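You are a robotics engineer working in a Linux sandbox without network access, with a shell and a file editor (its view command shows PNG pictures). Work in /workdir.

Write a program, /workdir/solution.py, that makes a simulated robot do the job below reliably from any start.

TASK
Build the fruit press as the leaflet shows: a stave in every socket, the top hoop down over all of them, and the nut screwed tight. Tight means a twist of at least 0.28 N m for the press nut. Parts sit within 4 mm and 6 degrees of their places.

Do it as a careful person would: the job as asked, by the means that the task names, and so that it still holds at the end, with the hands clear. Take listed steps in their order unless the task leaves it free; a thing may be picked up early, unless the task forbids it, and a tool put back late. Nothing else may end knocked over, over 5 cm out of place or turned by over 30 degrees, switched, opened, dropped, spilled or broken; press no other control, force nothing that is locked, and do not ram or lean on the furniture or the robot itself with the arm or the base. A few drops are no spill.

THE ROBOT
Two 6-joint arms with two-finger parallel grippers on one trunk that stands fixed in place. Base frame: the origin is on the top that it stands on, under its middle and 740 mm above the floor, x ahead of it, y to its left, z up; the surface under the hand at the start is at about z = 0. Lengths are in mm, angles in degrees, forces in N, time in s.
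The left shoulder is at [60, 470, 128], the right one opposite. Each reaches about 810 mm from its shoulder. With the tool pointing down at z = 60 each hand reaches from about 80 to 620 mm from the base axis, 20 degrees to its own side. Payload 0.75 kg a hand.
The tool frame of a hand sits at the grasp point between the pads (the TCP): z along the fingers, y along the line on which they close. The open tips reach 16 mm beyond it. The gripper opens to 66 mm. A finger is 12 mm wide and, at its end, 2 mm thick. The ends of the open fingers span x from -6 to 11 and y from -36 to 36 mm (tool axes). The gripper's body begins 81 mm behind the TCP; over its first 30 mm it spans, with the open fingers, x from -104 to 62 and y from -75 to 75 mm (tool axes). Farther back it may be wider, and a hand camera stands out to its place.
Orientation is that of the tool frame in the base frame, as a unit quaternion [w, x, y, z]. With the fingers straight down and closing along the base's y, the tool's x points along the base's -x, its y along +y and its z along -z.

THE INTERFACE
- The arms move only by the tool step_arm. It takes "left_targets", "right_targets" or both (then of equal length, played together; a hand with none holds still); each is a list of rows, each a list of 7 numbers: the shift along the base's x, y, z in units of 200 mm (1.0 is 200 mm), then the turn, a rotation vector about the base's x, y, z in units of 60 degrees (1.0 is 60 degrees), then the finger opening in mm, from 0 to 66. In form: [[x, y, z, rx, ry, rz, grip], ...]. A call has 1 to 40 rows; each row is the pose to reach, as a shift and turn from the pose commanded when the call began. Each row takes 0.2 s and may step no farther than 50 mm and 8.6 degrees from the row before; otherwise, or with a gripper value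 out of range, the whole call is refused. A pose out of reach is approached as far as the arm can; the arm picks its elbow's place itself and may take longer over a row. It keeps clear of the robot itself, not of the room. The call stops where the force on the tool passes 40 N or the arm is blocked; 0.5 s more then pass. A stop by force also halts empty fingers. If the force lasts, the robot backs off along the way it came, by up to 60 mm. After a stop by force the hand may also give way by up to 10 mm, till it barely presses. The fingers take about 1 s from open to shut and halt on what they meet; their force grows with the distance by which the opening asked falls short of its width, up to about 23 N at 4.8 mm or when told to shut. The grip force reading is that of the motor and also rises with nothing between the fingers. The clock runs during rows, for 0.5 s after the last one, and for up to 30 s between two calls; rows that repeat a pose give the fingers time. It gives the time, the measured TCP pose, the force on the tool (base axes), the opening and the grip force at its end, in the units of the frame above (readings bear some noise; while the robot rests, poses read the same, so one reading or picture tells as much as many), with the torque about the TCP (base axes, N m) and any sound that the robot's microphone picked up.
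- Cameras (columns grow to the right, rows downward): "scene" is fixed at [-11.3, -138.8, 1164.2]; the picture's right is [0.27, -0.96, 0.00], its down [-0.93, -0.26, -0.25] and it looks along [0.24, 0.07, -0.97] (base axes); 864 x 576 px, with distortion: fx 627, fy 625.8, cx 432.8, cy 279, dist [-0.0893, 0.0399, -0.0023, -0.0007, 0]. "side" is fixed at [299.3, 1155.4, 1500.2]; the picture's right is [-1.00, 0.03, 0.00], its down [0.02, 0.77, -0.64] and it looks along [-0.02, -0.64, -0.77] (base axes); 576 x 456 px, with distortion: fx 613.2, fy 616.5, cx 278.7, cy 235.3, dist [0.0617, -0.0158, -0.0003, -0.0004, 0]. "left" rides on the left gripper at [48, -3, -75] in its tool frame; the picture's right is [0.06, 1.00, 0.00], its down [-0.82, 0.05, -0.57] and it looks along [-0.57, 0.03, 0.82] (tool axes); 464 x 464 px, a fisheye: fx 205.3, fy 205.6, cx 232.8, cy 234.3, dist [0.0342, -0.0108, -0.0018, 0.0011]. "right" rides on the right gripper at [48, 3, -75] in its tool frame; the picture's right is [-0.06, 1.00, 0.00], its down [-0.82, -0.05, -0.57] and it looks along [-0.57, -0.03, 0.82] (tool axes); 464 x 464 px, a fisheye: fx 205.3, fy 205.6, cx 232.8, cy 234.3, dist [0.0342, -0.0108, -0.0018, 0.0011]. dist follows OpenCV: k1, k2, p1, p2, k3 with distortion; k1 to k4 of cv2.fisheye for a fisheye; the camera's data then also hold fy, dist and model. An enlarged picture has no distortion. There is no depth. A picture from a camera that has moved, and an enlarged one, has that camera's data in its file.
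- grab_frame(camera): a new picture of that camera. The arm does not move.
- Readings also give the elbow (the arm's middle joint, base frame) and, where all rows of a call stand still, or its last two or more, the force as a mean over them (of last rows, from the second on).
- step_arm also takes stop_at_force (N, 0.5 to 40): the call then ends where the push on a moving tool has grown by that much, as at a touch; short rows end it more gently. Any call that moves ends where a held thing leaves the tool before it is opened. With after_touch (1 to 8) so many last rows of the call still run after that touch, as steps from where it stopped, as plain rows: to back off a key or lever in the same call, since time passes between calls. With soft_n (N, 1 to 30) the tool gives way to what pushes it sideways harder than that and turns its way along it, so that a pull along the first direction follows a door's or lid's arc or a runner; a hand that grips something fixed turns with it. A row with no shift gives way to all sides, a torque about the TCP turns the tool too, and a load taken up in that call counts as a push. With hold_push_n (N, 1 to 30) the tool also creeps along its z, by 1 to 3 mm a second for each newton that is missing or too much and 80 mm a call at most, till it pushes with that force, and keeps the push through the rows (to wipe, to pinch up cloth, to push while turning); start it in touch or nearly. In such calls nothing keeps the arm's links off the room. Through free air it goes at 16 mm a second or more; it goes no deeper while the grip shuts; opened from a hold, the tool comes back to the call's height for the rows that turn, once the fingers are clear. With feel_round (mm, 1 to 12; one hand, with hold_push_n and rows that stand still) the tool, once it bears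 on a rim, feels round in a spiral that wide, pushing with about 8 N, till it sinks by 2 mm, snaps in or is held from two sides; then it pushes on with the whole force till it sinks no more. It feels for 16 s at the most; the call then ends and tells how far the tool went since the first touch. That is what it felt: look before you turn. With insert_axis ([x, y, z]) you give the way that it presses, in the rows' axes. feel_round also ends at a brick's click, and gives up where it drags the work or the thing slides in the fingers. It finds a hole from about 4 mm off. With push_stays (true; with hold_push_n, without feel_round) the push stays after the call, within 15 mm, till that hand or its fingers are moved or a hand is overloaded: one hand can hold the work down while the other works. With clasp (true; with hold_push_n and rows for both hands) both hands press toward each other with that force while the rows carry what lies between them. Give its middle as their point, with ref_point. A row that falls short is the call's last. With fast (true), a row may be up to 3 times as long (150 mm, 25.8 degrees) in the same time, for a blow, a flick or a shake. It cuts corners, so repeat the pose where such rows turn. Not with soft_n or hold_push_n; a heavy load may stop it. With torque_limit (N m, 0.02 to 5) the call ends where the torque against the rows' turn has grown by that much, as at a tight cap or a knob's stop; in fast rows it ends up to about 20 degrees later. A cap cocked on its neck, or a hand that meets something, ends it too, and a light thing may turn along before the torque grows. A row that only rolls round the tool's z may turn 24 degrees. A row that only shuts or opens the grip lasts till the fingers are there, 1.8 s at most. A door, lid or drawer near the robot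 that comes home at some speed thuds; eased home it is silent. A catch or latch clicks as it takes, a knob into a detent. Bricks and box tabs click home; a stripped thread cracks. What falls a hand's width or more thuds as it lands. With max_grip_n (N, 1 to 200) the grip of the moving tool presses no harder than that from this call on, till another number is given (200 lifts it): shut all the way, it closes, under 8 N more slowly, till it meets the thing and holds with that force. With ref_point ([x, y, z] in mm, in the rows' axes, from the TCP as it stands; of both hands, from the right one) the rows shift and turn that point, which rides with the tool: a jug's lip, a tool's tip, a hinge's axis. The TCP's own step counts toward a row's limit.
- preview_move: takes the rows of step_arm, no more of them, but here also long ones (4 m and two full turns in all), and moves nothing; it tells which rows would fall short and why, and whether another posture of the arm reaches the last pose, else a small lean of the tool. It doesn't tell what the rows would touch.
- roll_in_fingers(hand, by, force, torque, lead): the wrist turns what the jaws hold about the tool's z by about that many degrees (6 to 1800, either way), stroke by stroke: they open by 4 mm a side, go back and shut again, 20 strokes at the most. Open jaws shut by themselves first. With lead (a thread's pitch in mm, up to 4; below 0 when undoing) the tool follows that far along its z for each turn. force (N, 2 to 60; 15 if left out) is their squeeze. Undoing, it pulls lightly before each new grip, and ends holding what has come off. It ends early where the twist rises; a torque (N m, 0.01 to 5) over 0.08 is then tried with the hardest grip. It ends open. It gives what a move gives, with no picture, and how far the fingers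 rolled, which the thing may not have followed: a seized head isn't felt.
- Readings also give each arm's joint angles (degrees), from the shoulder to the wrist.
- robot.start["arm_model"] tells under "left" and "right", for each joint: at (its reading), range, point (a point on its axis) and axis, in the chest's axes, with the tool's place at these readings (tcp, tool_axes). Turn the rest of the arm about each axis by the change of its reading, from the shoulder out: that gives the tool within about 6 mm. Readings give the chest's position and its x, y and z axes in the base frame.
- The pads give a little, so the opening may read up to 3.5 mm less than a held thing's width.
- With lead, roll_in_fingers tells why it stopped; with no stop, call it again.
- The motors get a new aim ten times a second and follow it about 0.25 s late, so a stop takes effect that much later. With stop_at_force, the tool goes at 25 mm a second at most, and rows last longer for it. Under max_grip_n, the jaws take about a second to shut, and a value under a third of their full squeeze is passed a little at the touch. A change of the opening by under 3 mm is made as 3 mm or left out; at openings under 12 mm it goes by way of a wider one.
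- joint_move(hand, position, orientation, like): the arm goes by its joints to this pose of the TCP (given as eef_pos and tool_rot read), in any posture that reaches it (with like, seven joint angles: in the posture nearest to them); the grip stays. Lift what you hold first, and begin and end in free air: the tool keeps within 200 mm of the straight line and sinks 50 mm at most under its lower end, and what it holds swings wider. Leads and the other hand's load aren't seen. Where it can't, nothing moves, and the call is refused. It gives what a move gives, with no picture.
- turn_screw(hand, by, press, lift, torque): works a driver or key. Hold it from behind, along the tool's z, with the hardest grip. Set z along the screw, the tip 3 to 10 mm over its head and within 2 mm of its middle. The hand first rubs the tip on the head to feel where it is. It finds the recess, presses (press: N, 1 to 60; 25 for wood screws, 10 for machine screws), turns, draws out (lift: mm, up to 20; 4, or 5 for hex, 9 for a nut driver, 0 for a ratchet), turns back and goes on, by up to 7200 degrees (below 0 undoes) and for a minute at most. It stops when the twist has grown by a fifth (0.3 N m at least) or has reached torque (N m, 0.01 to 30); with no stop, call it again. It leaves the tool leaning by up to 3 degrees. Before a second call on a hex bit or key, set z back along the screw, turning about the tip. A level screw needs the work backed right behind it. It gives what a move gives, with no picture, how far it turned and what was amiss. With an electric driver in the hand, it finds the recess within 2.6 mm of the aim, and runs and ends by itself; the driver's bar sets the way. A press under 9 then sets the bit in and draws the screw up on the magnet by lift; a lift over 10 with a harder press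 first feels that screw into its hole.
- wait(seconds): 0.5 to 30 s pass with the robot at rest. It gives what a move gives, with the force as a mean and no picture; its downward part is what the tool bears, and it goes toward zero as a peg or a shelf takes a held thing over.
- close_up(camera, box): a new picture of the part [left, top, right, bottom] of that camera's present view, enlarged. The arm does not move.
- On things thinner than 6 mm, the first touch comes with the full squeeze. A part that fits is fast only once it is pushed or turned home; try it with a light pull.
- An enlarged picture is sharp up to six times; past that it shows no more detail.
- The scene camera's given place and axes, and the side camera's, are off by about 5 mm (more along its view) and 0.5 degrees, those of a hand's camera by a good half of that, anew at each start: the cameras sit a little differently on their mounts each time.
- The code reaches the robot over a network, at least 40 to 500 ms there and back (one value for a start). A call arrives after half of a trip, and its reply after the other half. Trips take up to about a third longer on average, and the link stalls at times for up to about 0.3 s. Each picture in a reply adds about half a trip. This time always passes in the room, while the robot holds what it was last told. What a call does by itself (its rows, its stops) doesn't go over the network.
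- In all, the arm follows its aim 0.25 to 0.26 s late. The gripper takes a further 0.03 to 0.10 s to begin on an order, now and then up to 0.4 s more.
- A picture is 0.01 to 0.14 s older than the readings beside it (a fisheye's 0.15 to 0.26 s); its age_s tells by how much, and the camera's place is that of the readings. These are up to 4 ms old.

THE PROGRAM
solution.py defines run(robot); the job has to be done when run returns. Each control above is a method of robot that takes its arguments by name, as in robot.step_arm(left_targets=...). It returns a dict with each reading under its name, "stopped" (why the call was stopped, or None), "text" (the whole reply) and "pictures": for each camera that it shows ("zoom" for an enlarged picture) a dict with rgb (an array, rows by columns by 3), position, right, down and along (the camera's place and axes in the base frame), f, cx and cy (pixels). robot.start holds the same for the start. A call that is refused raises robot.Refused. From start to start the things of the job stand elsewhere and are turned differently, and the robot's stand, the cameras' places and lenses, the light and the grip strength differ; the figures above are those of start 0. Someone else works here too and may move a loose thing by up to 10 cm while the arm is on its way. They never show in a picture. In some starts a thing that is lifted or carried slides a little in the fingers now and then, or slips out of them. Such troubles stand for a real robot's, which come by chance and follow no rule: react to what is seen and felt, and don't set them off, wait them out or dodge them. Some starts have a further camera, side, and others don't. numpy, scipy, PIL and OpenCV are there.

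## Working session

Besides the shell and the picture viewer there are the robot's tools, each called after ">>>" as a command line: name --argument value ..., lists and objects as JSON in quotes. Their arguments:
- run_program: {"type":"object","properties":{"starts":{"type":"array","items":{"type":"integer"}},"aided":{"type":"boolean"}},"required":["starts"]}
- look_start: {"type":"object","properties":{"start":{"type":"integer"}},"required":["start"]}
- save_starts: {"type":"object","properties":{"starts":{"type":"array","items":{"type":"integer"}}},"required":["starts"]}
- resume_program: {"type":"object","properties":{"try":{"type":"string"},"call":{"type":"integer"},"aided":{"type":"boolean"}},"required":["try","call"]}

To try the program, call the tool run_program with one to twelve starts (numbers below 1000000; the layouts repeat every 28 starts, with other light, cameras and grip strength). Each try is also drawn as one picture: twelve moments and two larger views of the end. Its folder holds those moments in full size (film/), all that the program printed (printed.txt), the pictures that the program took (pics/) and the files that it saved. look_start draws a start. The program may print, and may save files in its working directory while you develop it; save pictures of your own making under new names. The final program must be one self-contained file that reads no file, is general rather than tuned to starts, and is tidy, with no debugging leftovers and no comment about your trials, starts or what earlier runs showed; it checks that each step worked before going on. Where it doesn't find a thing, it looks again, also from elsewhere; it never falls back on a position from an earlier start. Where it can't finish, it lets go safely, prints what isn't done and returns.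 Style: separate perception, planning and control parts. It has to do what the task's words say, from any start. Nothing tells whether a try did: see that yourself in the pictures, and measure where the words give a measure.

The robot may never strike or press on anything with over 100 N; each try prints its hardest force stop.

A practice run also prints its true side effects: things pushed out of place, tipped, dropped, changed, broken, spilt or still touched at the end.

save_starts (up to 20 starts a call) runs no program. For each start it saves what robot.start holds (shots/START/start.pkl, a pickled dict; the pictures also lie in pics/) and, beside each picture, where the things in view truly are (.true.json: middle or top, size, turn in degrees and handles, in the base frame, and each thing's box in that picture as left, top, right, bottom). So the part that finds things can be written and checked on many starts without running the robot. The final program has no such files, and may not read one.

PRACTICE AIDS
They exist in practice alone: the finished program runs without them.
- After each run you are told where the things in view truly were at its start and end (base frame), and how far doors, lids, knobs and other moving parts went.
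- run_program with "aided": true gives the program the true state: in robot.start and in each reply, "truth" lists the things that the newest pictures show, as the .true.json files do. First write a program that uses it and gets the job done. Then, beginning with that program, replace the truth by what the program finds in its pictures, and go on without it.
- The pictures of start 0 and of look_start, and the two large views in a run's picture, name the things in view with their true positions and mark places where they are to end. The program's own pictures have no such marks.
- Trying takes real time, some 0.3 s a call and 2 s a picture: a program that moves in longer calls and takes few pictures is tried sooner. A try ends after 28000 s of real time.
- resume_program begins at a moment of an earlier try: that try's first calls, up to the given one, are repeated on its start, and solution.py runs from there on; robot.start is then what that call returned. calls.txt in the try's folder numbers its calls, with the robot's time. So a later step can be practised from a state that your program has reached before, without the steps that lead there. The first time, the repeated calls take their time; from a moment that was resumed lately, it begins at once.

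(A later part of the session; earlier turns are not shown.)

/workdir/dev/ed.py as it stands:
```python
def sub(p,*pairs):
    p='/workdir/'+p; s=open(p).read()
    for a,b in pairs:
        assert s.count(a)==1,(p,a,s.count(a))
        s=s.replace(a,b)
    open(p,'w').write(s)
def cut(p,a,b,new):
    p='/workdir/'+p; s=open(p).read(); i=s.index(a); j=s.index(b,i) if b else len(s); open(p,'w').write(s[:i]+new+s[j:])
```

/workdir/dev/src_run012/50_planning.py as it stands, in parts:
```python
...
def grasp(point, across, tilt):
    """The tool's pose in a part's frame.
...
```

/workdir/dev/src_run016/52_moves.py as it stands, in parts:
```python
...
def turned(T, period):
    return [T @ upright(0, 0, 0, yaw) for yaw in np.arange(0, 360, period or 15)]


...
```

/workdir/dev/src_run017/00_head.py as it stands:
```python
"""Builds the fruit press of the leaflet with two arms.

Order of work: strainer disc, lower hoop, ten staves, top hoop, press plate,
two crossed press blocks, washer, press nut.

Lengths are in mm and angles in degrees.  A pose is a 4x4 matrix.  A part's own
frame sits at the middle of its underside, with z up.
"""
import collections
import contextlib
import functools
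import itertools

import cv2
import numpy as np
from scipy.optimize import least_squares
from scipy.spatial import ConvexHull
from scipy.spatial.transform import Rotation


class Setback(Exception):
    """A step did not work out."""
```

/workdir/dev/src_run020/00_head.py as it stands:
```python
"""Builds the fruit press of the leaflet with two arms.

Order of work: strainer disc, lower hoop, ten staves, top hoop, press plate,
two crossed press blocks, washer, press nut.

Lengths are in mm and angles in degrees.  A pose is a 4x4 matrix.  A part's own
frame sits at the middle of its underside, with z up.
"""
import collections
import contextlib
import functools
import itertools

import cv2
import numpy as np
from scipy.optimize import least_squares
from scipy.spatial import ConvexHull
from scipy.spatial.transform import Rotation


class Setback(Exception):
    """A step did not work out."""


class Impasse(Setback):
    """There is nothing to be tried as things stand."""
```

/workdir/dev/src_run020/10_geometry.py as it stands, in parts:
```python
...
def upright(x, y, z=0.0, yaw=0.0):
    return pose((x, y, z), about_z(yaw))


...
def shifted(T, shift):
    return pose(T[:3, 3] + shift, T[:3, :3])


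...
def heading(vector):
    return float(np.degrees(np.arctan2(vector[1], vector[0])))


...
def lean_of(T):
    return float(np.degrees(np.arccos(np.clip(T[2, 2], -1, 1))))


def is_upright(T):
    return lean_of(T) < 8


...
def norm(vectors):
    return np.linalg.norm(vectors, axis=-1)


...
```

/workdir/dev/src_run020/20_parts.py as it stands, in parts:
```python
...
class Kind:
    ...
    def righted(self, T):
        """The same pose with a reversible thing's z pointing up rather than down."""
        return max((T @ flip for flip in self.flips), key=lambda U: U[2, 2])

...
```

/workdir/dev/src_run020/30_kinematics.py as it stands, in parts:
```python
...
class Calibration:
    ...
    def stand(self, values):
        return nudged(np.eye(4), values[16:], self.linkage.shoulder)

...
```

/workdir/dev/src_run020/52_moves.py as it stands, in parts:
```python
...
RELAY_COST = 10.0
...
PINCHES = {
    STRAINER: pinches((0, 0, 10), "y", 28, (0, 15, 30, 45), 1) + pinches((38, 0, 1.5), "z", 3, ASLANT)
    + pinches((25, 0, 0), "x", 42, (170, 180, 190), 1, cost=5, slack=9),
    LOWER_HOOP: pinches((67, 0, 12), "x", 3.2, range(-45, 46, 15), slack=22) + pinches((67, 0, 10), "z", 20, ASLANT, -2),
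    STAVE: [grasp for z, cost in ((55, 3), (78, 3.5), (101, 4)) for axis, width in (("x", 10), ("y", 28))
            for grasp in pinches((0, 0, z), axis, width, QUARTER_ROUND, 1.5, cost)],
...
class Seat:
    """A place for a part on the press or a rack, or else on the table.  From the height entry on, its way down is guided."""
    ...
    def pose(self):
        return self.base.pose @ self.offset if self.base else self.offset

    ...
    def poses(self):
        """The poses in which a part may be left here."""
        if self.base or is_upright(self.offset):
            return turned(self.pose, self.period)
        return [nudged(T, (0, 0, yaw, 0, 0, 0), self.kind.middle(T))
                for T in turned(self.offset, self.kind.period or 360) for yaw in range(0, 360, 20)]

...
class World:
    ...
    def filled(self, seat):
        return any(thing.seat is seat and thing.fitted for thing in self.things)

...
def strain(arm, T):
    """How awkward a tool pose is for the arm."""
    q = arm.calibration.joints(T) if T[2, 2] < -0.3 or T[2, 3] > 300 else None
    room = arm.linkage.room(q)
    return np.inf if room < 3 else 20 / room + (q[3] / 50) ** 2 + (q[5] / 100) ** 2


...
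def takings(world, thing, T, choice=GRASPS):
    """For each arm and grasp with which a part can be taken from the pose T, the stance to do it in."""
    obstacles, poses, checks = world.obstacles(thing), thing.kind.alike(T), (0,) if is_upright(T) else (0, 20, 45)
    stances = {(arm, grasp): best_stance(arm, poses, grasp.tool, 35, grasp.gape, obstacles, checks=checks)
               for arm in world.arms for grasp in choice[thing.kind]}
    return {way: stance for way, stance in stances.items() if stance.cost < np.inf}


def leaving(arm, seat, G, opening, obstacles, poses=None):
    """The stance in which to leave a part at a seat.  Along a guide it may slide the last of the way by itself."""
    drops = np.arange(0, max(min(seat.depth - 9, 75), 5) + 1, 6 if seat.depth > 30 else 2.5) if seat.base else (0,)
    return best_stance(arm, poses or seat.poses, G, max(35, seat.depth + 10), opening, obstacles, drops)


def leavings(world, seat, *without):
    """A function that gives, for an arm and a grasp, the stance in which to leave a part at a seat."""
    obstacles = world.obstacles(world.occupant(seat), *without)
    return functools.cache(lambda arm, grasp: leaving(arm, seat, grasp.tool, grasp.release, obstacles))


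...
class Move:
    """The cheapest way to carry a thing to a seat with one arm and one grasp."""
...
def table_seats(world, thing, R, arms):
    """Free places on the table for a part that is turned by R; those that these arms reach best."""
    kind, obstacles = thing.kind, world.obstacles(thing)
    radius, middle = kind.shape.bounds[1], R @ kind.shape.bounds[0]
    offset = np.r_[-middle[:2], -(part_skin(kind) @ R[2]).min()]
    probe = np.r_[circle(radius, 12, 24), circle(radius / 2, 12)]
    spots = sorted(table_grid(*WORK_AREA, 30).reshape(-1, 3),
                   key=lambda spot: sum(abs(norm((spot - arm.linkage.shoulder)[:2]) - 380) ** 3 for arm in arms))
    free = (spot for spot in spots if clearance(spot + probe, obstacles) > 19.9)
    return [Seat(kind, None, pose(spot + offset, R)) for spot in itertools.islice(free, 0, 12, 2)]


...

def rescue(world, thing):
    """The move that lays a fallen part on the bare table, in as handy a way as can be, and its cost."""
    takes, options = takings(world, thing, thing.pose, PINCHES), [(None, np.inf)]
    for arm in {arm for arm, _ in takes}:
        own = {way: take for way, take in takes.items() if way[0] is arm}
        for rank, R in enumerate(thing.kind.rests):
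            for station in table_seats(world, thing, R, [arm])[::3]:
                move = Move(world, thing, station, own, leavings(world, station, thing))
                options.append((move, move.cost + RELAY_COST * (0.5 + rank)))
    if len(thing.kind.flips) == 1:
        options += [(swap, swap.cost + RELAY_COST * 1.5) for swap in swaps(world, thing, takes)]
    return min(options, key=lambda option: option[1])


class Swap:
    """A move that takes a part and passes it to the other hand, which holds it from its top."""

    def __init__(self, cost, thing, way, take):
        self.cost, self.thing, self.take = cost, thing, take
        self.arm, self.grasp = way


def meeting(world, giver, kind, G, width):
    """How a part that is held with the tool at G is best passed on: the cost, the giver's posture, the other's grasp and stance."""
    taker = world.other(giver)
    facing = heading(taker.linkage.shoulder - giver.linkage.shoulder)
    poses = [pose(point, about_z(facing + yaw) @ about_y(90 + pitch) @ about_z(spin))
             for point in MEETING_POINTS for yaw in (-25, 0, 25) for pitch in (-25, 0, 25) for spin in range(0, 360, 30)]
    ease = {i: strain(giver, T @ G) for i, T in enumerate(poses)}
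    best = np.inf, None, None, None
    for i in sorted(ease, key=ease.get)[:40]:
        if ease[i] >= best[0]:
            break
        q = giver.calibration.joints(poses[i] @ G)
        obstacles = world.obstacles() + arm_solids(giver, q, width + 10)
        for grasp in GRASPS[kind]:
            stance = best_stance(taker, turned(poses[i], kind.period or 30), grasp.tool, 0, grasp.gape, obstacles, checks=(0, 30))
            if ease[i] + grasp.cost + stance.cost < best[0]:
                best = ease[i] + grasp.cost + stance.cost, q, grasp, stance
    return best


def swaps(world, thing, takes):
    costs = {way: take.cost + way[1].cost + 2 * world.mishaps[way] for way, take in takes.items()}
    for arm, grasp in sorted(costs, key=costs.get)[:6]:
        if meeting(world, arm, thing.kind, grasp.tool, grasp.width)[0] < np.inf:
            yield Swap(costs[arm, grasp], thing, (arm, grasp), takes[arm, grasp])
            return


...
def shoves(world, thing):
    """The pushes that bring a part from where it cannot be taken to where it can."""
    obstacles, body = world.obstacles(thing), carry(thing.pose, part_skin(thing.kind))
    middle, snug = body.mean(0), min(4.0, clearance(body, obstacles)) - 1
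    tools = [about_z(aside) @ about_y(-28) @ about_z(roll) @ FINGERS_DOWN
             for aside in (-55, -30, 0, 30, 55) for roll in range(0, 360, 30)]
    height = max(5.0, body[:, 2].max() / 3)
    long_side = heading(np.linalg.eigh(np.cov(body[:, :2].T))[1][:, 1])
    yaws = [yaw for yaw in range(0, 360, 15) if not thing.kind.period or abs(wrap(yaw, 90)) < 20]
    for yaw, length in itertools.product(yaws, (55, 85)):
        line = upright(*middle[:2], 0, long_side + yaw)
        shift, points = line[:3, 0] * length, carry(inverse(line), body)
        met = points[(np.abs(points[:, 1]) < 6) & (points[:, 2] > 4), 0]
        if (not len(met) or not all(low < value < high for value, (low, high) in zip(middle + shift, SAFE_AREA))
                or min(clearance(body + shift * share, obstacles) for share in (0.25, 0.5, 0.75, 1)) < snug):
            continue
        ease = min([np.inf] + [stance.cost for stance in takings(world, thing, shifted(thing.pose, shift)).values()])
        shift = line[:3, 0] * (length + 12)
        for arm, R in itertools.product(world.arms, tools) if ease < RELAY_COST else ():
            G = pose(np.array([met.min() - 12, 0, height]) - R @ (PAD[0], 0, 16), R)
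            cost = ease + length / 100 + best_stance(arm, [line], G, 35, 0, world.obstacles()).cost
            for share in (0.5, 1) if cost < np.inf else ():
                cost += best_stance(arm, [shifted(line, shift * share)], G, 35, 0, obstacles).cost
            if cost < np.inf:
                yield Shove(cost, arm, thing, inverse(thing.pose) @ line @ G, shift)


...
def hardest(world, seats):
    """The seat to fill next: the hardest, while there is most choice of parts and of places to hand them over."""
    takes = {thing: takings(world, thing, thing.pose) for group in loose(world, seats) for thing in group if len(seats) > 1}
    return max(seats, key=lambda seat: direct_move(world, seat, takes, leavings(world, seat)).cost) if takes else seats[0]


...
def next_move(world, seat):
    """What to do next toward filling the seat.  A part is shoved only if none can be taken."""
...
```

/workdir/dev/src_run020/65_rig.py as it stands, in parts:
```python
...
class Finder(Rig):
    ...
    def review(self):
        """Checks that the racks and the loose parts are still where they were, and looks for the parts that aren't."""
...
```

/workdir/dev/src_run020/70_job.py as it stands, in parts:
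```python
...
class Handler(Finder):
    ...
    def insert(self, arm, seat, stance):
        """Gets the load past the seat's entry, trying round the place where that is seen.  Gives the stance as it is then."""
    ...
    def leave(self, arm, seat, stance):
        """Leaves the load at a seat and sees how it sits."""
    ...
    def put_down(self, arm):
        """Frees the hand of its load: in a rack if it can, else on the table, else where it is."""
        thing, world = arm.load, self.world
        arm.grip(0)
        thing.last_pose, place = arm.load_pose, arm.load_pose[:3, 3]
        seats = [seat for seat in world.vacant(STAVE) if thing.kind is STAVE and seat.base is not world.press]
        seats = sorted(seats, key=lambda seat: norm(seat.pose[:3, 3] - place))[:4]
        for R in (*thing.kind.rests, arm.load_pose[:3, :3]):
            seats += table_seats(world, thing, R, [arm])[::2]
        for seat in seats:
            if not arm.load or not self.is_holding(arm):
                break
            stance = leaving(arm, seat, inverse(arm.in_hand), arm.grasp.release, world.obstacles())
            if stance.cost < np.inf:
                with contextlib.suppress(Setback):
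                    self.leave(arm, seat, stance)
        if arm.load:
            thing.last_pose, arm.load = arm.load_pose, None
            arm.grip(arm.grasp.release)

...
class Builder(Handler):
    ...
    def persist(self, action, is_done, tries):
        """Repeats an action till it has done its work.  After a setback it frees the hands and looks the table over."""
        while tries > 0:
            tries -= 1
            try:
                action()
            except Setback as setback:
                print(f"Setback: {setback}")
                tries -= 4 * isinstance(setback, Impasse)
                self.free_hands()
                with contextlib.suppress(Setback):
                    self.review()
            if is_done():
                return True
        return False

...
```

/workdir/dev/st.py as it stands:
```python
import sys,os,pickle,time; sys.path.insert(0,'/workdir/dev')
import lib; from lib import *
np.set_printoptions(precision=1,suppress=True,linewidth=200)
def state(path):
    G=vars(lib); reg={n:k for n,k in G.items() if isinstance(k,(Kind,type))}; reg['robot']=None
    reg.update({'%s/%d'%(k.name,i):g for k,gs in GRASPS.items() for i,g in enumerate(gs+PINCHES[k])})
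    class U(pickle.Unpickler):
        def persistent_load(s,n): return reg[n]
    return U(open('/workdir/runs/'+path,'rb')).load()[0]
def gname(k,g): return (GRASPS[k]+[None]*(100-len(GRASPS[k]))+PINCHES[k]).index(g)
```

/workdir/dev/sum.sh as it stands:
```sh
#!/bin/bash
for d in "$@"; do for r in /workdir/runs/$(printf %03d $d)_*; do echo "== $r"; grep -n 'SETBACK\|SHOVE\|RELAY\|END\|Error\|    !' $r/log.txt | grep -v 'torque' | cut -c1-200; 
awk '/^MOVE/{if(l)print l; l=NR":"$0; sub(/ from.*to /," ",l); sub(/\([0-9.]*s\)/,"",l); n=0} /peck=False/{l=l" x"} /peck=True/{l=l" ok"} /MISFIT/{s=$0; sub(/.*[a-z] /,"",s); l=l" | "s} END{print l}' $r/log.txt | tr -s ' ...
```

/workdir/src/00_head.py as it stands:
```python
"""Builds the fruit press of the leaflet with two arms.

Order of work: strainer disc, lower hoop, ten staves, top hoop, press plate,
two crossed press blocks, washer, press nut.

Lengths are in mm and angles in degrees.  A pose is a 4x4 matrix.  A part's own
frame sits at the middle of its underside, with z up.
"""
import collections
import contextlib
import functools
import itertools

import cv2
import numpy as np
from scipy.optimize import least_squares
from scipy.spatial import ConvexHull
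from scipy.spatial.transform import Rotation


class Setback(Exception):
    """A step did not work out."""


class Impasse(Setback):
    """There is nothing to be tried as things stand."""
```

```bash
cd /workdir && cat > /tmp/e1.py <<'EOF'
import sys; sys.path.insert(0,'/workdir/dev')
from ed import *
sub('src/52_moves.py',
("""                for T in turned(self.offset, self.kind.period or 360) for yaw in range(0, 360, 20)]""",
 """                for T in turned(self.offset, self.kind.period or 360) for yaw in (0, 180)]"""),
("""    return [Seat(kind, None, pose(spot + offset, R)) for spot in itertools.islice(free, 0, 12, 2)]""",
 """    return [Seat(kind, None, upright(*spot, yaw) @ pose(offset, R))
            for spot in itertools.islice(free, 0, 12, 2) for yaw in range(0, 1 if is_upright(R) else 180, 36)]"""),
("""def leaving(arm, seat, G,""",
 '''def ease(world, thing, T):
    """What it costs at the least to take a part from the pose T in a way in which it can be fitted."""
    return min([np.inf] + [stance.cost for stance in takings(world, thing, T).values()])


def leaving(arm, seat, G,'''),
("""        ease = min([np.inf] + [stance.cost for stance in takings(world, thing, shifted(thing.pose, shift)).values()])
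""","""        onward = ease(world, thing, shifted(thing.pose, shift))
"""),
("if ease < RELAY_COST else ()","if onward < RELAY_COST else ()"),
("cost = ease + length / 100","cost = onward + length / 100"),
("""    ease = {i: strain(giver, T @ G) for i, T in enumerate(poses)}""","""    strains = {i: strain(giver, T @ G) for i, T in enumerate(poses)}"""),
("""    for i in sorted(ease, key=ease.get)[:40]:
        if ease[i] >= best[0]:""","""    for i in sorted(strains, key=strains.get)[:40]:
        if strains[i] >= best[0]:"""),
("""            if ease[i] + grasp.cost + stance.cost < best[0]:
                best = ease[i] + grasp.cost""","""            if strains[i] + grasp.cost + stance.cost < best[0]:
                best = strains[i] + grasp.cost"""),
)
cut('src/52_moves.py','def rescue(','class Swap','''def rescue(world, thing):
    """The move that lays a fallen part on the bare table, if possible so that it is then easy to take, and its cost."""
    takes, best = takings(world, thing, thing.pose, PINCHES), (None, np.inf)
    for (rank, R), arm in itertools.product(enumerate(thing.kind.rests), world.arms):
        own = {way: take for way, take in takes.items() if way[0] is arm}
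        for station in table_seats(world, thing, R, [arm]) if own else ():
            move = Move(world, thing, station, own, leavings(world, station, thing))
            if move.cost + RELAY_COST * (0.5 + rank) < best[1] and norm((station.pose - thing.pose)[:3, 3]) > 60:
                onward = min(ease(world, thing, move.leave.pose), 3 * RELAY_COST)
                best = min(best, (move, move.cost + RELAY_COST * (0.5 + rank) + onward), key=lambda option: option[1])
    passed = [(swap, swap.cost + RELAY_COST * 1.5) for swap in swaps(world, thing, takes)] if len(thing.kind.flips) == 1 else []
    return min([best] + passed, key=lambda option: option[1])


''')
sub('src/70_job.py',("seats += table_seats(world, thing, R, [arm])[::2]","seats += table_seats(world, thing, R, [arm])"))
EOF
python3 /tmp/e1.py && python3 dev/build.py && cat > /tmp/t597.py <<'EOF'
import sys; sys.path.insert(0,'/workdir/dev')
from st import *
b=state('020_start22/state_597.pkl'); w=b.world
seats=next([s for s in step if not w.filled(s)] for step in w.steps if any(not w.filled(s) for s in step))
seat=hardest(w,seats)
for k in range(5):
    t=time.time(); m=next_move(w,seat)
    print(type(m).__name__,m.arm.hand,gname(seat.kind,m.grasp),round(m.cost,1),m.thing.pose[:3,3],'->',m.leave.pose[:3,3],lean_of(m.leave.pose),heading(m.leave.pose[:3,2]),time.time()-t)
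    m.thing.pose=seat.kind.righted(m.leave.pose); m.thing.seat=m.seat if m.seat.base else None
    if m.seat is seat: break
EOF
OMP_NUM_THREADS=1 timeout 300 python3 /tmp/t597.py; cd dev; (OMP_NUM_THREADS=1 timeout 400 python3 tfall.py 1 > /tmp/f1.txt 2>&1 &) ; OMP_NUM_THREADS=1 timeout 400 python3 tfall.py 2; cat /tmp/f1.txt
```

```text
Move left 111 3.9 [129.2 175.8  15.6] -> [365.5 417.7  14. ] 90.0 36.0 7.590564012527466
Move left 7 6.1 [365.5 417.7  14. ] -> [295.4 -22.4  40. ] 0.0 0.0 0.10824918746948242
23 strainer disc [ 191. -319.] lean 180  SWAP rp23:6 meet 7.1 30 [64. -1. 71.  1. 54. -2.] [-43.   8.  83. -85.  72. -90.] (5s)
7 press plate [451. -92.] lean 180  SWAP rp22:6 meet 8.0 30 [60.  3. 73. -7. 33. 64.] [-34.  24.  59. -84.  82. -96.] (5s)
19 top hoop [422. -74.] lean 180  SWAP rp17:4 meet 6.6 10 [52. -1. 91. 61. 32. 83.] [-40.   7.  72. -73.  44. -49.] (11s)
27 press nut [ 172. -255.] lean 180  SWAP rp23:3 meet 7.4 10 [ 73.  -8.  93. -44.  23.  15.] [-43.   4.  83. -80.  67. -65.] (6s)
22 press block [108. 266.] lean 90  L30:4(0s)
16 press block [289.  -9.] lean 90  Rp20:7>T90(4s) R30:6>T0(1s) L10:2(0s)
17 stave [482. 369.] lean 90  Lw50:7(0s)
17 stave [354. 374.] lean 90  Lw50:6(0s)
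22 stave [ 186. -194.] lean 90  L-50:13(2s)
1 stave [503. 168.] lean 90  Lp12:5>T90(4s) L50:10(0s)
13 strainer disc [ 326. -136.] lean 180  SWAP rp25:5 meet 7.4 30 [64. -6. 84.  2. 37. -2.] [-43.   8.  83. -85.  72. -90.] (4s)
14 press plate [ 415. -176.] lean 180  SWAP rp25:5 meet 7.4 30 [64. -6. 84.  2. 36. -2.] [-42.   7.  84. -85.  73. -89.] (4s)
13 top hoop [ 216. -271.] lean 180  SWAP rp16:3 meet 5.3 10 [71. -6. 84.  7. 26. 24.] [-43.   9.  70. -80.  65. -43.] (13s)
13 press nut [ 349. -192.] lean 180  SWAP rp23:4 meet 7.4 10 [ 73.  -8.  93. -44.  23.  15.] [-43.   4.  83. -80.  67. -65.] (6s)
9 press block [315. 202.] lean 90  Lp15:4>T90(6s) L30:5>T0(1s) R10:2(0s)
```

```bash
cd /workdir && cat /tmp/f1.txt; cat > /tmp/e2.py <<'EOF'
import sys; sys.path.insert(0,'/workdir/dev')
from ed import *
sub('src/00_head.py',
('''    """There is nothing to be tried as things stand."""
''','''    """There is nothing to be tried as things stand."""


# A fit to a picture that shows too little ends in a ValueError.
TROUBLES = Setback, ValueError
'''))
sub('src/70_job.py',
("""            except Setback as setback:
                print(f"Setback: {setback}")""","""            except TROUBLES as setback:
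                print(f"Setback: {setback}")"""),
("""                with contextlib.suppress(Setback):
                    self.review()""","""                with contextlib.suppress(*TROUBLES):
                    self.review()"""),
("""                with contextlib.suppress(Setback):
                    self.leave(arm, seat, stance)""","""                with contextlib.suppress(*TROUBLES):
                    self.leave(arm, seat, stance)"""),
("""    except Setback as setback:
        print(f"Stopped""","""    except TROUBLES as setback:
        print(f"Stopped"""),
)
EOF
python3 /tmp/e2.py; cat dev/build.py; dev/go.sh ""
```

```text
13 strainer disc [ 326. -136.] lean 180  SWAP rp25:5 meet 7.4 30 [64. -6. 84.  2. 37. -2.] [-43.   8.  83. -85.  72. -90.] (4s)
14 press plate [ 415. -176.] lean 180  SWAP rp25:5 meet 7.4 30 [64. -6. 84.  2. 36. -2.] [-42.   7.  84. -85.  73. -89.] (4s)
13 top hoop [ 216. -271.] lean 180  SWAP rp16:3 meet 5.3 10 [71. -6. 84.  7. 26. 24.] [-43.   9.  70. -80.  65. -43.] (13s)
13 press nut [ 349. -192.] lean 180  SWAP rp23:4 meet 7.4 10 [ 73.  -8.  93. -44.  23.  15.] [-43.   4.  83. -80.  67. -65.] (6s)
9 press block [315. 202.] lean 90  Lp15:4>T90(6s) L30:5>T0(1s) R10:2(0s)
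23 press block [180. 242.] lean 90  Lp22:7>T90(4s) L40:5(0s)
10 stave [303. 316.] lean 90  Lw60:9(2s) R10:1(1s)
5 stave [ 348. -380.] lean 90  Rw50:8(0s)
13 stave [447. 308.] lean 90  Lp11:4>T90(4s) L40:6(0s)
18 stave [ 169. -100.] lean 90  R50:8(0s)
import glob,sys
files=sorted(glob.glob('/workdir/src/*.py'))
txt='\n\n'.join(open(f).read() for f in files)
open('/workdir/dev/lib.py','w').write(txt)
for f in sys.argv[1:]: txt+='\n\n'+open(f).read()
open('/workdir/solution.py','w').write(txt)
compile(txt,'solution.py','exec')
built
```

>>> run_program --starts '[29,31,32]'

```text
start 29: the program ran to its end; ended at 1290 s after 707 calls; force stops 0; side effects: none; picture: runs/021_start29/film.png
truly, at the start (base frame, mm): strainer disc middle [133.0, -128.0, 8.0], turned -63.0 degrees; lower hoop middle [544.0, 293.0, 10.0], turned -90.0 degrees; top hoop middle [380.0, -345.0, 10.0], turned 117.0 degrees; oak stave middle [109.0, 88.0, 61.0], turned 33.0 degrees; oak stave middle [147.0, 113.0, 61.0], turned 33.0 degrees; oak stave middle [185.0, 137.0, 61.0], turned 33.0 degrees; oak stave middle [223.0, 161.0, 61.0], turned 33.0 degrees; oak stave middle [261.0, 186.0, 61.0], turned 33.0 degrees; oak stave middle [208.0, 268.0, 61.0], turned 2.0 degrees; oak stave middle [253.0, 269.0, 61.0], turned 2.0 degrees; oak stave middle [298.0, 271.0, 61.0], turned 2.0 degrees; oak stave middle [343.0, 272.0, 61.0], turned 2.0 degrees; oak stave middle [388.0, 274.0, 61.0], turned 2.0 degrees; press plate middle [462.0, 34.0, 13.0], turned 125.0 degrees; press block middle [63.0, -275.0, 20.0], turned -137.0 degrees; press block middle [354.0, -144.0, 20.0], turned -71.0 degrees
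truly, at the end (base frame, mm): strainer disc middle [310.0, 30.0, 48.0], turned -127.0 degrees; lower hoop middle [309.0, 30.0, 72.0], turned -105.0 degrees; top hoop middle [310.0, 31.0, 144.0], turned -171.0 degrees; oak stave middle [357.0, -4.0, 95.0], turned -36.0 degrees; oak stave middle [328.0, -25.0, 95.0], turned -72.0 degrees; oak stave middle [357.0, 64.0, 95.0], turned 36.0 degrees; oak stave middle [328.0, 85.0, 95.0], turned 72.0 degrees; oak stave middle [368.0, 30.0, 95.0], turned 0.0 degrees; oak stave middle [292.0, -25.0, 95.0], turned 72.0 degrees; oak stave middle [293.0, 85.0, 95.0], turned 108.0 degrees; oak stave middle [263.0, 64.0, 95.0], turned -36.0 degrees; oak stave middle [263.0, -4.0, 95.0], turned 36.0 degrees; oak stave middle [252.0, 30.0, 95.0], turned 0.0 degrees; press plate middle [310.0, 29.0, 68.0], turned 113.0 degrees; press block middle [309.0, 29.0, 138.0], turned -1.0 degrees; press block middle [312.0, 29.0, 99.0], turned -91.0 degrees
Setback: the strainer disc has slid in the fingers
Setback: the right arm was stopped: out of reach
[]

start 31: the program ran to its end; ended at 1472 s after 642 calls; force stops 0; side effects: none; picture: runs/021_start31/film.png
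truly, at the start (base frame, mm): strainer disc middle [148.0, -193.0, 8.0], turned -100.0 degrees; lower hoop middle [450.0, 446.0, 10.0], turned -84.0 degrees; top hoop middle [301.0, -502.0, 10.0], turned 42.0 degrees; oak stave middle [78.0, 151.0, 61.0], turned -7.0 degrees; oak stave middle [123.0, 146.0, 61.0], turned -7.0 degrees; oak stave middle [167.0, 140.0, 61.0], turned -7.0 degrees; oak stave middle [212.0, 135.0, 61.0], turned -7.0 degrees; oak stave middle [257.0, 130.0, 61.0], turned -7.0 degrees; oak stave middle [199.0, 246.0, 61.0], turned 5.0 degrees; oak stave middle [244.0, 250.0, 61.0], turned 5.0 degrees; oak stave middle [289.0, 255.0, 61.0], turned 5.0 degrees; oak stave middle [333.0, 259.0, 61.0], turned 5.0 degrees; oak stave middle [378.0, 263.0, 61.0], turned 5.0 degrees; press plate middle [353.0, -231.0, 13.0], turned -2.0 degrees; press block middle [61.0, -321.0, 20.0], turned -87.0 degrees; press block middle [193.0, -292.0, 20.0], turned 166.0 degrees
truly, at the end (base frame, mm): strainer disc middle [260.0, -20.0, 48.0], turned -115.0 degrees; lower hoop middle [259.0, -20.0, 72.0], turned -82.0 degrees; top hoop middle [259.0, -19.0, 144.0], turned 102.0 degrees; oak stave middle [318.0, -20.0, 95.0], turned 0.0 degrees; oak stave middle [307.0, -54.0, 95.0], turned -36.0 degrees; oak stave middle [278.0, -75.0, 95.0], turned -72.0 degrees; oak stave middle [307.0, 14.0, 95.0], turned 36.0 degrees; oak stave middle [242.0, -76.0, 95.0], turned 72.0 degrees; oak stave middle [278.0, 35.0, 95.0], turned 72.0 degrees; oak stave middle [242.0, 35.0, 95.0], turned 108.0 degrees; oak stave middle [213.0, -54.0, 95.0], turned 36.0 degrees; oak stave middle [213.0, 14.0, 95.0], turned -36.0 degrees; oak stave middle [202.0, -20.0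, 95.0], turned 0.0 degrees; press plate middle [260.0, -19.0, 68.0], turned 9.0 degrees; press block middle [260.0, -21.0, 99.0], turned -90.0 degrees; press block middle [261.0, -20.0, 138.0], turned -180.0 degrees
Setback: the washer is not seen where it should be
[]

start 32: the program ran to its end; ended at 1269 s after 674 calls; force stops 0; side effects: none; picture: runs/021_start32/film.png
truly, at the start (base frame, mm): strainer disc middle [476.0, -3.0, 8.0], turned -161.0 degrees; lower hoop middle [477.0, 366.0, 10.0], turned 3.0 degrees; top hoop middle [350.0, -353.0, 10.0], turned -85.0 degrees; oak stave middle [293.0, 151.0, 61.0], turned -8.0 degrees; oak stave middle [338.0, 145.0, 61.0], turned -8.0 degrees; oak stave middle [383.0, 139.0, 61.0], turned -8.0 degrees; oak stave middle [427.0, 133.0, 61.0], turned -8.0 degrees; oak stave middle [472.0, 127.0, 61.0], turned -8.0 degrees; oak stave middle [278.0, 240.0, 61.0], turned 1.0 degrees; oak stave middle [323.0, 241.0, 61.0], turned 1.0 degrees; oak stave middle [368.0, 242.0, 61.0], turned 1.0 degrees; oak stave middle [413.0, 242.0, 61.0], turned 1.0 degrees; oak stave middle [458.0, 243.0, 61.0], turned 1.0 degrees; press plate middle [336.0, -192.0, 13.0], turned 21.0 degrees; press block middle [81.0, -132.0, 20.0], turned -174.0 degrees; press block middle [154.0, -284.0, 20.0], turned 50.0 degrees
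truly, at the end (base frame, mm): strainer disc middle [311.0, -20.0, 48.0], turned -143.0 degrees; lower hoop middle [309.0, -21.0, 72.0], turned 6.0 degrees; top hoop middle [311.0, -21.0, 144.0], turned -25.0 degrees; oak stave middle [357.0, -54.0, 95.0], turned -36.0 degrees; oak stave middle [328.0, -75.0, 95.0], turned -72.0 degrees; oak stave middle [368.0, -20.0, 95.0], turned 0.0 degrees; oak stave middle [292.0, -75.0, 95.0], turned 72.0 degrees; oak stave middle [252.0, -20.0, 95.0], turned 0.0 degrees; oak stave middle [357.0, 14.0, 95.0], turned 36.0 degrees; oak stave middle [328.0, 35.0, 95.0], turned 72.0 degrees; oak stave middle [264.0, -54.0, 95.0], turned 36.0 degrees; oak stave middle [292.0, 35.0, 95.0], turned 108.0 degrees; oak stave middle [263.0, 14.0, 95.0], turned -36.0 degrees; press plate middle [309.0, -20.0, 68.0], turned 58.0 degrees; press block middle [310.0, -19.0, 138.0], turned -179.0 degrees; press block middle [310.0, -20.0, 99.0], turned 90.0 degrees
Setback: the left arm was stopped: out of reach
[]
```

```bash
cd /workdir && dev/sum.sh 21
```

```text
== /workdir/runs/021_start29
125:SETBACK the strainer disc has slid in the fingers c76 persist/advance/leave/insert/stance_as_held
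604:    ! step_arm None | 0, 0.0, 1.0]] None
605:SETBACK the right arm was stopped: out of reach c524 close_in/slide/follow/follow/follow
744:END calls 707 clock 1290 cpu 156
89:MOVE strainer disc left grasp 4 cost 4.8 drop 12 [-0. 0. 40.] x x x
144:MOVE strainer disc left grasp 2 cost 4.4 drop 66 [-0. 0. 40.] x ok | 0.73 [ 0.2 0.1 -60. 0.3 1.6 3.3]
176:MOVE lower hoop left grasp 3 cost 5.0 drop 5 [-0. 0. 62.] ok | 0.56 [-0. -0.1 30. 0.5 2.2 0.3]
202:MOVE stave right grasp 4 cost 2.6 drop 0 [ 46.6 -33.9 40. ] ok | 0.48 [ 0.5 -2.4 179.9 0.3 3.3 0.4]
230:MOVE stave right grasp 5 cost 3.5 drop 0 [ 17.8 -54.8 40. ] ok | 0.43 [ 0.2 0.1 180. 1.1 -1.2 1.6]
257:MOVE stave left grasp 4 cost 1.9 drop 0 [57.6 0. 40. ] ok | 0.60 [-1.8 0.6 -0.6 0.3 -4. 0.6]
285:MOVE stave left grasp 4 cost 1.5 drop 0 [17.8 54.8 40. ] ok | 0.66 [ 0.5 -0.1 -0.2 1.2 1.7 3. ]
312:MOVE stave left grasp 4 cost 1.4 drop 0 [46.6 33.9 40. ] x x ok | 0.54 [ 0.4 -0.1 -0. 1.5 1.5 2.5]
351:MOVE stave left grasp 4 cost 2.6 drop 0 [-17.8 -54.8 40. ] ok | 0.45 [ 0.3 -0.2 -180. 0.8 -1.8 1.9]
378:MOVE stave left grasp 3 cost 2.1 drop 0 [-17.8 54.8 40. ] ok | 0.45 [-0.9 0.2 0.5 1.5 -1.4 1.3]
405:MOVE stave left grasp 3 cost 2.0 drop 0 [-46.6 33.9 40. ] ok | 0.28 [ 0.7 -0.9 -179.9 1.3 -1.3 0.9]
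433:MOVE stave left grasp 4 cost 1.8 drop 0 [-46.6 -33.9 40. ] ok | 0.37 [ -0.6 1.4 179.9 0.8 -1.5 1.6]
460:MOVE stave left grasp 4 cost 1.8 drop 0 [-57.6 0. 40. ] x x x x ok | 0.38 [ 1. -1.5 -179.6 0.7 -1.2 1.7]
518:MOVE top hoop right grasp 1 cost 2.1 drop 0 [ -0. 0. 134.5] ok | 0.36 [ 0.8 0.7 180. -1.5 0.1 -0.2]
545:MOVE press plate left grasp 2 cost 4.8 drop 60 [-0. 0. 55.] ok | 0.50 [ 0.8 0.2 -45. 0.6 2.1 -2. ]
573:MOVE press block right grasp 6 cost 5.3 drop 30 [-0. 0. 80.] ok | 0.33 [-0.1 -0.1 -0.7 0.5 -1.3 -2.4]
600:MOVE press block right grasp 8 cost 9.0 drop 0 [ -0. 0. 119.] 
613:MOVE press block right grasp 0 cost 9.2 drop 6 [ -0. 0. 119.] ok | 0.45 [ 0.5 0.1 -179.8 -1. -1.4 -1.5]
639:MOVE washer left grasp 3 cost 2.3 drop 6 [ -0. 0. 158.] ok | 0.26 [ 0.3 0. -60. -0.1 1.1 0.8]
666:MOVE press nut left grasp 4 cost 2.2 drop 0 [ -0. 0. 179.] x ok | 0.29 [ 0.1 0. -59.7 -0.5 1.1 0.5]
== /workdir/runs/021_start31
563:SETBACK the washer is not seen where it should be c490 advance/take/approach/close_in/locate
673:END calls 642 clock 1472 cpu 145
89:MOVE strainer disc right grasp 2 cost 4.5 drop 66 [ 0. 0. 40.] x x x ok | 0.66 [ 0.1 -0.2 60. -1.1 -0.3 2.9]
133:MOVE lower hoop left grasp 3 cost 5.4 drop 5 [ 0. 0. 62.] ok | 0.16 [-0.1 -0.1 15. 0.6 0.2 -0.7]
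160:MOVE stave right grasp 6 cost 3.4 drop 0 [ 46.6 -33.9 40. ] x ok | 0.27 [ -1.2 0.2 -179.9 0.1 -0.6 1.2]
194:MOVE stave right grasp 6 cost 4.0 drop 0 [ 17.8 -54.8 40. ] ok | 0.32 [ -0.1 1.4 -179.8 0.1 0.1 1.5]
221:MOVE stave left grasp 4 cost 2.6 drop 0 [57.6 -0. 40. ] x x ok | 0.45 [ 0.1 -0.1 0.1 1.5 1.2 1.9]
262:MOVE stave left grasp 3 cost 1.7 drop 0 [17.8 54.8 40. ] ok | 0.52 [-1.2 -0. 0. 1.8 -2.3 1.4]
289:MOVE stave left grasp 4 cost 1.6 drop 0 [46.6 33.9 40. ] ok | 0.41 [ 0.2 0.2 -0. 1. 1.2 1.8]
316:MOVE stave left grasp 5 cost 5.0 drop 0 [-17.8 -54.8 40. ] ok | 0.41 [ 0.1 -0.6 -179.9 1.5 -1.2 1.4]
343:MOVE stave left grasp 3 cost 2.2 drop 0 [-17.8 54.8 40. ] ok | 0.29 [-1.3 0.1 -0. 0.9 -1.9 0.8]
370:MOVE stave left grasp 4 cost 2.1 drop 0 [-46.6 -33.9 40. ] ok | 0.26 [ 1. -1.1 -179.8 1. -1.1 1.1]
397:MOVE stave left grasp 3 cost 1.9 drop 0 [-46.6 33.9 40. ] ok | 0.23 [ -0.9 0.9 179.9 0.7 -0.8 1. ]
424:MOVE stave left grasp 4 cost 1.8 drop 0 [-57.6 0. 40. ] ok | 0.22 [ 0.9 -1.1 -180. 1.1 -1.3 1. ]
451:MOVE top hoop right grasp 5 cost 1.7 drop 0 [ 0. 0. 134.5] ok | 0.39 [ -1. 0.7 -45. -0.2 -0.1 0.1]
478:MOVE press plate right grasp 2 cost 4.4 drop 66 [ 0. 0. 55.] ok | 0.54 [ 0.4 0.2 60. -2.1 0.8 0.5]
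505:MOVE press block right grasp 5 cost 3.4 drop 24 [ 0. 0. 80.] ok | 0.56 [ 0.2 -0.3 0.1 -2.1 -0.5 1. ]
531:MOVE press block right grasp 5 cost 3.3 drop 0 [ 0. 0. 119.] ok | 0.29 [-0.5 0.2 0. 1.1 -0.3 0.7]
557:MOVE washer left grasp 3 cost 2.4 drop 6 [ 0. 0. 158.] 
572:MOVE washer right grasp 3 cost 2.4 drop 6 [ 0. 0. 158.] ok | 0.49 [ 0.2 0. 60. -1.1 0.6 2.2]
598:MOVE press nut left grasp 4 cost 3.0 drop 0 [ 0. 0. 179.] ok | 0.13 [ 0.1 0.4 -75.2 0.1 0.2 -0.6]
== /workdir/runs/021_start32
621:    ! step_arm None | 0, 0.0, 1.0]] None
622:SETBACK the left arm was stopped: out of reach c547 close_in/slide/follow/follow/follow
702:END calls 674 clock 1269 cpu 142
89:MOVE strainer disc left grasp 4 cost 5.2 drop 12 [-0. -0. 40.] x x x x ok | 0.80 [ -0. 0. -75. -0.3 1.5 3.6]
145:MOVE lower hoop left grasp 3 cost 5.2 drop 5 [-0. -0. 62.] ok | 0.18 [-0. -0.3 15. 0.2 0.7 -0.2]
171:MOVE stave right grasp 6 cost 4.7 drop 0 [ 46.6 -33.9 40. ] ok | 0.37 [ -0. -0.3 -179.8 0.7 -1.1 1.7]
199:MOVE stave right grasp 7 cost 5.8 drop 0 [ 17.8 -54.8 40. ] ok | 0.44 [ -1.4 -0.1 -179.9 -1.4 -1.7 2. ]
226:MOVE stave left grasp 5 cost 3.4 drop 0 [57.6 0. 40. ] ok | 0.43 [-0.1 0.1 -0.4 0.8 1.4 1.9]
254:MOVE stave left grasp 4 cost 2.0 drop 0 [46.6 33.9 40. ] ok | 0.49 [-0.8 -0.1 -0.1 1. -1. 2.2]
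281:MOVE stave left grasp 4 cost 2.0 drop 0 [17.8 54.8 40. ] ok | 0.71 [ 0.5 -0.5 -0.3 1.2 0.5 3.2]
308:MOVE stave left grasp 6 cost 5.3 drop 0 [-17.8 -54.8 40. ] ok | 0.23 [ -0.1 0.7 179.8 0.5 -0.8 1. ]
336:MOVE stave left grasp 4 cost 2.9 drop 0 [-46.6 -33.9 40. ] x x x x x ok | 0.27 [ -0.3 0.3 179.8 0.5 -0.1 1.2]
400:MOVE stave left grasp 3 cost 2.4 drop 0 [-17.8 54.8 40. ] ok | 0.51 [-0.1 -0.6 0.1 1.4 -0.1 2.3]
427:MOVE stave left grasp 4 cost 2.2 drop 0 [-46.6 33.9 40. ] ok | 0.44 [ 1.3 -1.5 -180. 1.2 -1.9 2. ]
455:MOVE stave left grasp 4 cost 2.2 drop 0 [-57.6 0. 40. ] ok | 0.42 [ -1.2 1.7 179.6 1.1 -1.9 1.9]
483:MOVE top hoop right grasp 0 cost 1.7 drop 0 [ -0. -0. 134.5] ok | 0.31 [ 0.5 0. 180. -0.3 -1.2 0.2]
510:MOVE press plate right grasp 2 cost 4.4 drop 60 [-0. -0. 55.] ok | 0.53 [ 0.6 0.7 75. -2.3 0.2 -1.7]
537:MOVE press block right grasp 5 cost 3.3 drop 24 [-0. -0. 80.] ok | 0.26 [ 0.1 -0.1 -0.9 -1. -0. 0.5]
563:MOVE press block right grasp 5 cost 3.7 drop 0 [ -0. -0. 119.] ok | 0.31 [ 0.2 -0.5 0.1 -0.4 1. 1.4]
590:MOVE washer right grasp 3 cost 2.5 drop 12 [ -0. -0. 158.] ok | 0.55 [ 0.2 -0.4 60. -1.5 -0.2 2.5]
616:MOVE press nut left grasp 12 cost 4.5 drop 0 [ -0. -0. 179.] 
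628:MOVE press nut left grasp 5 cost 4.6 drop 0 [ -0. -0. 179.] ok | 0.23 [ 0.2 0.4 -60.5 0. 1. -0.5]
```

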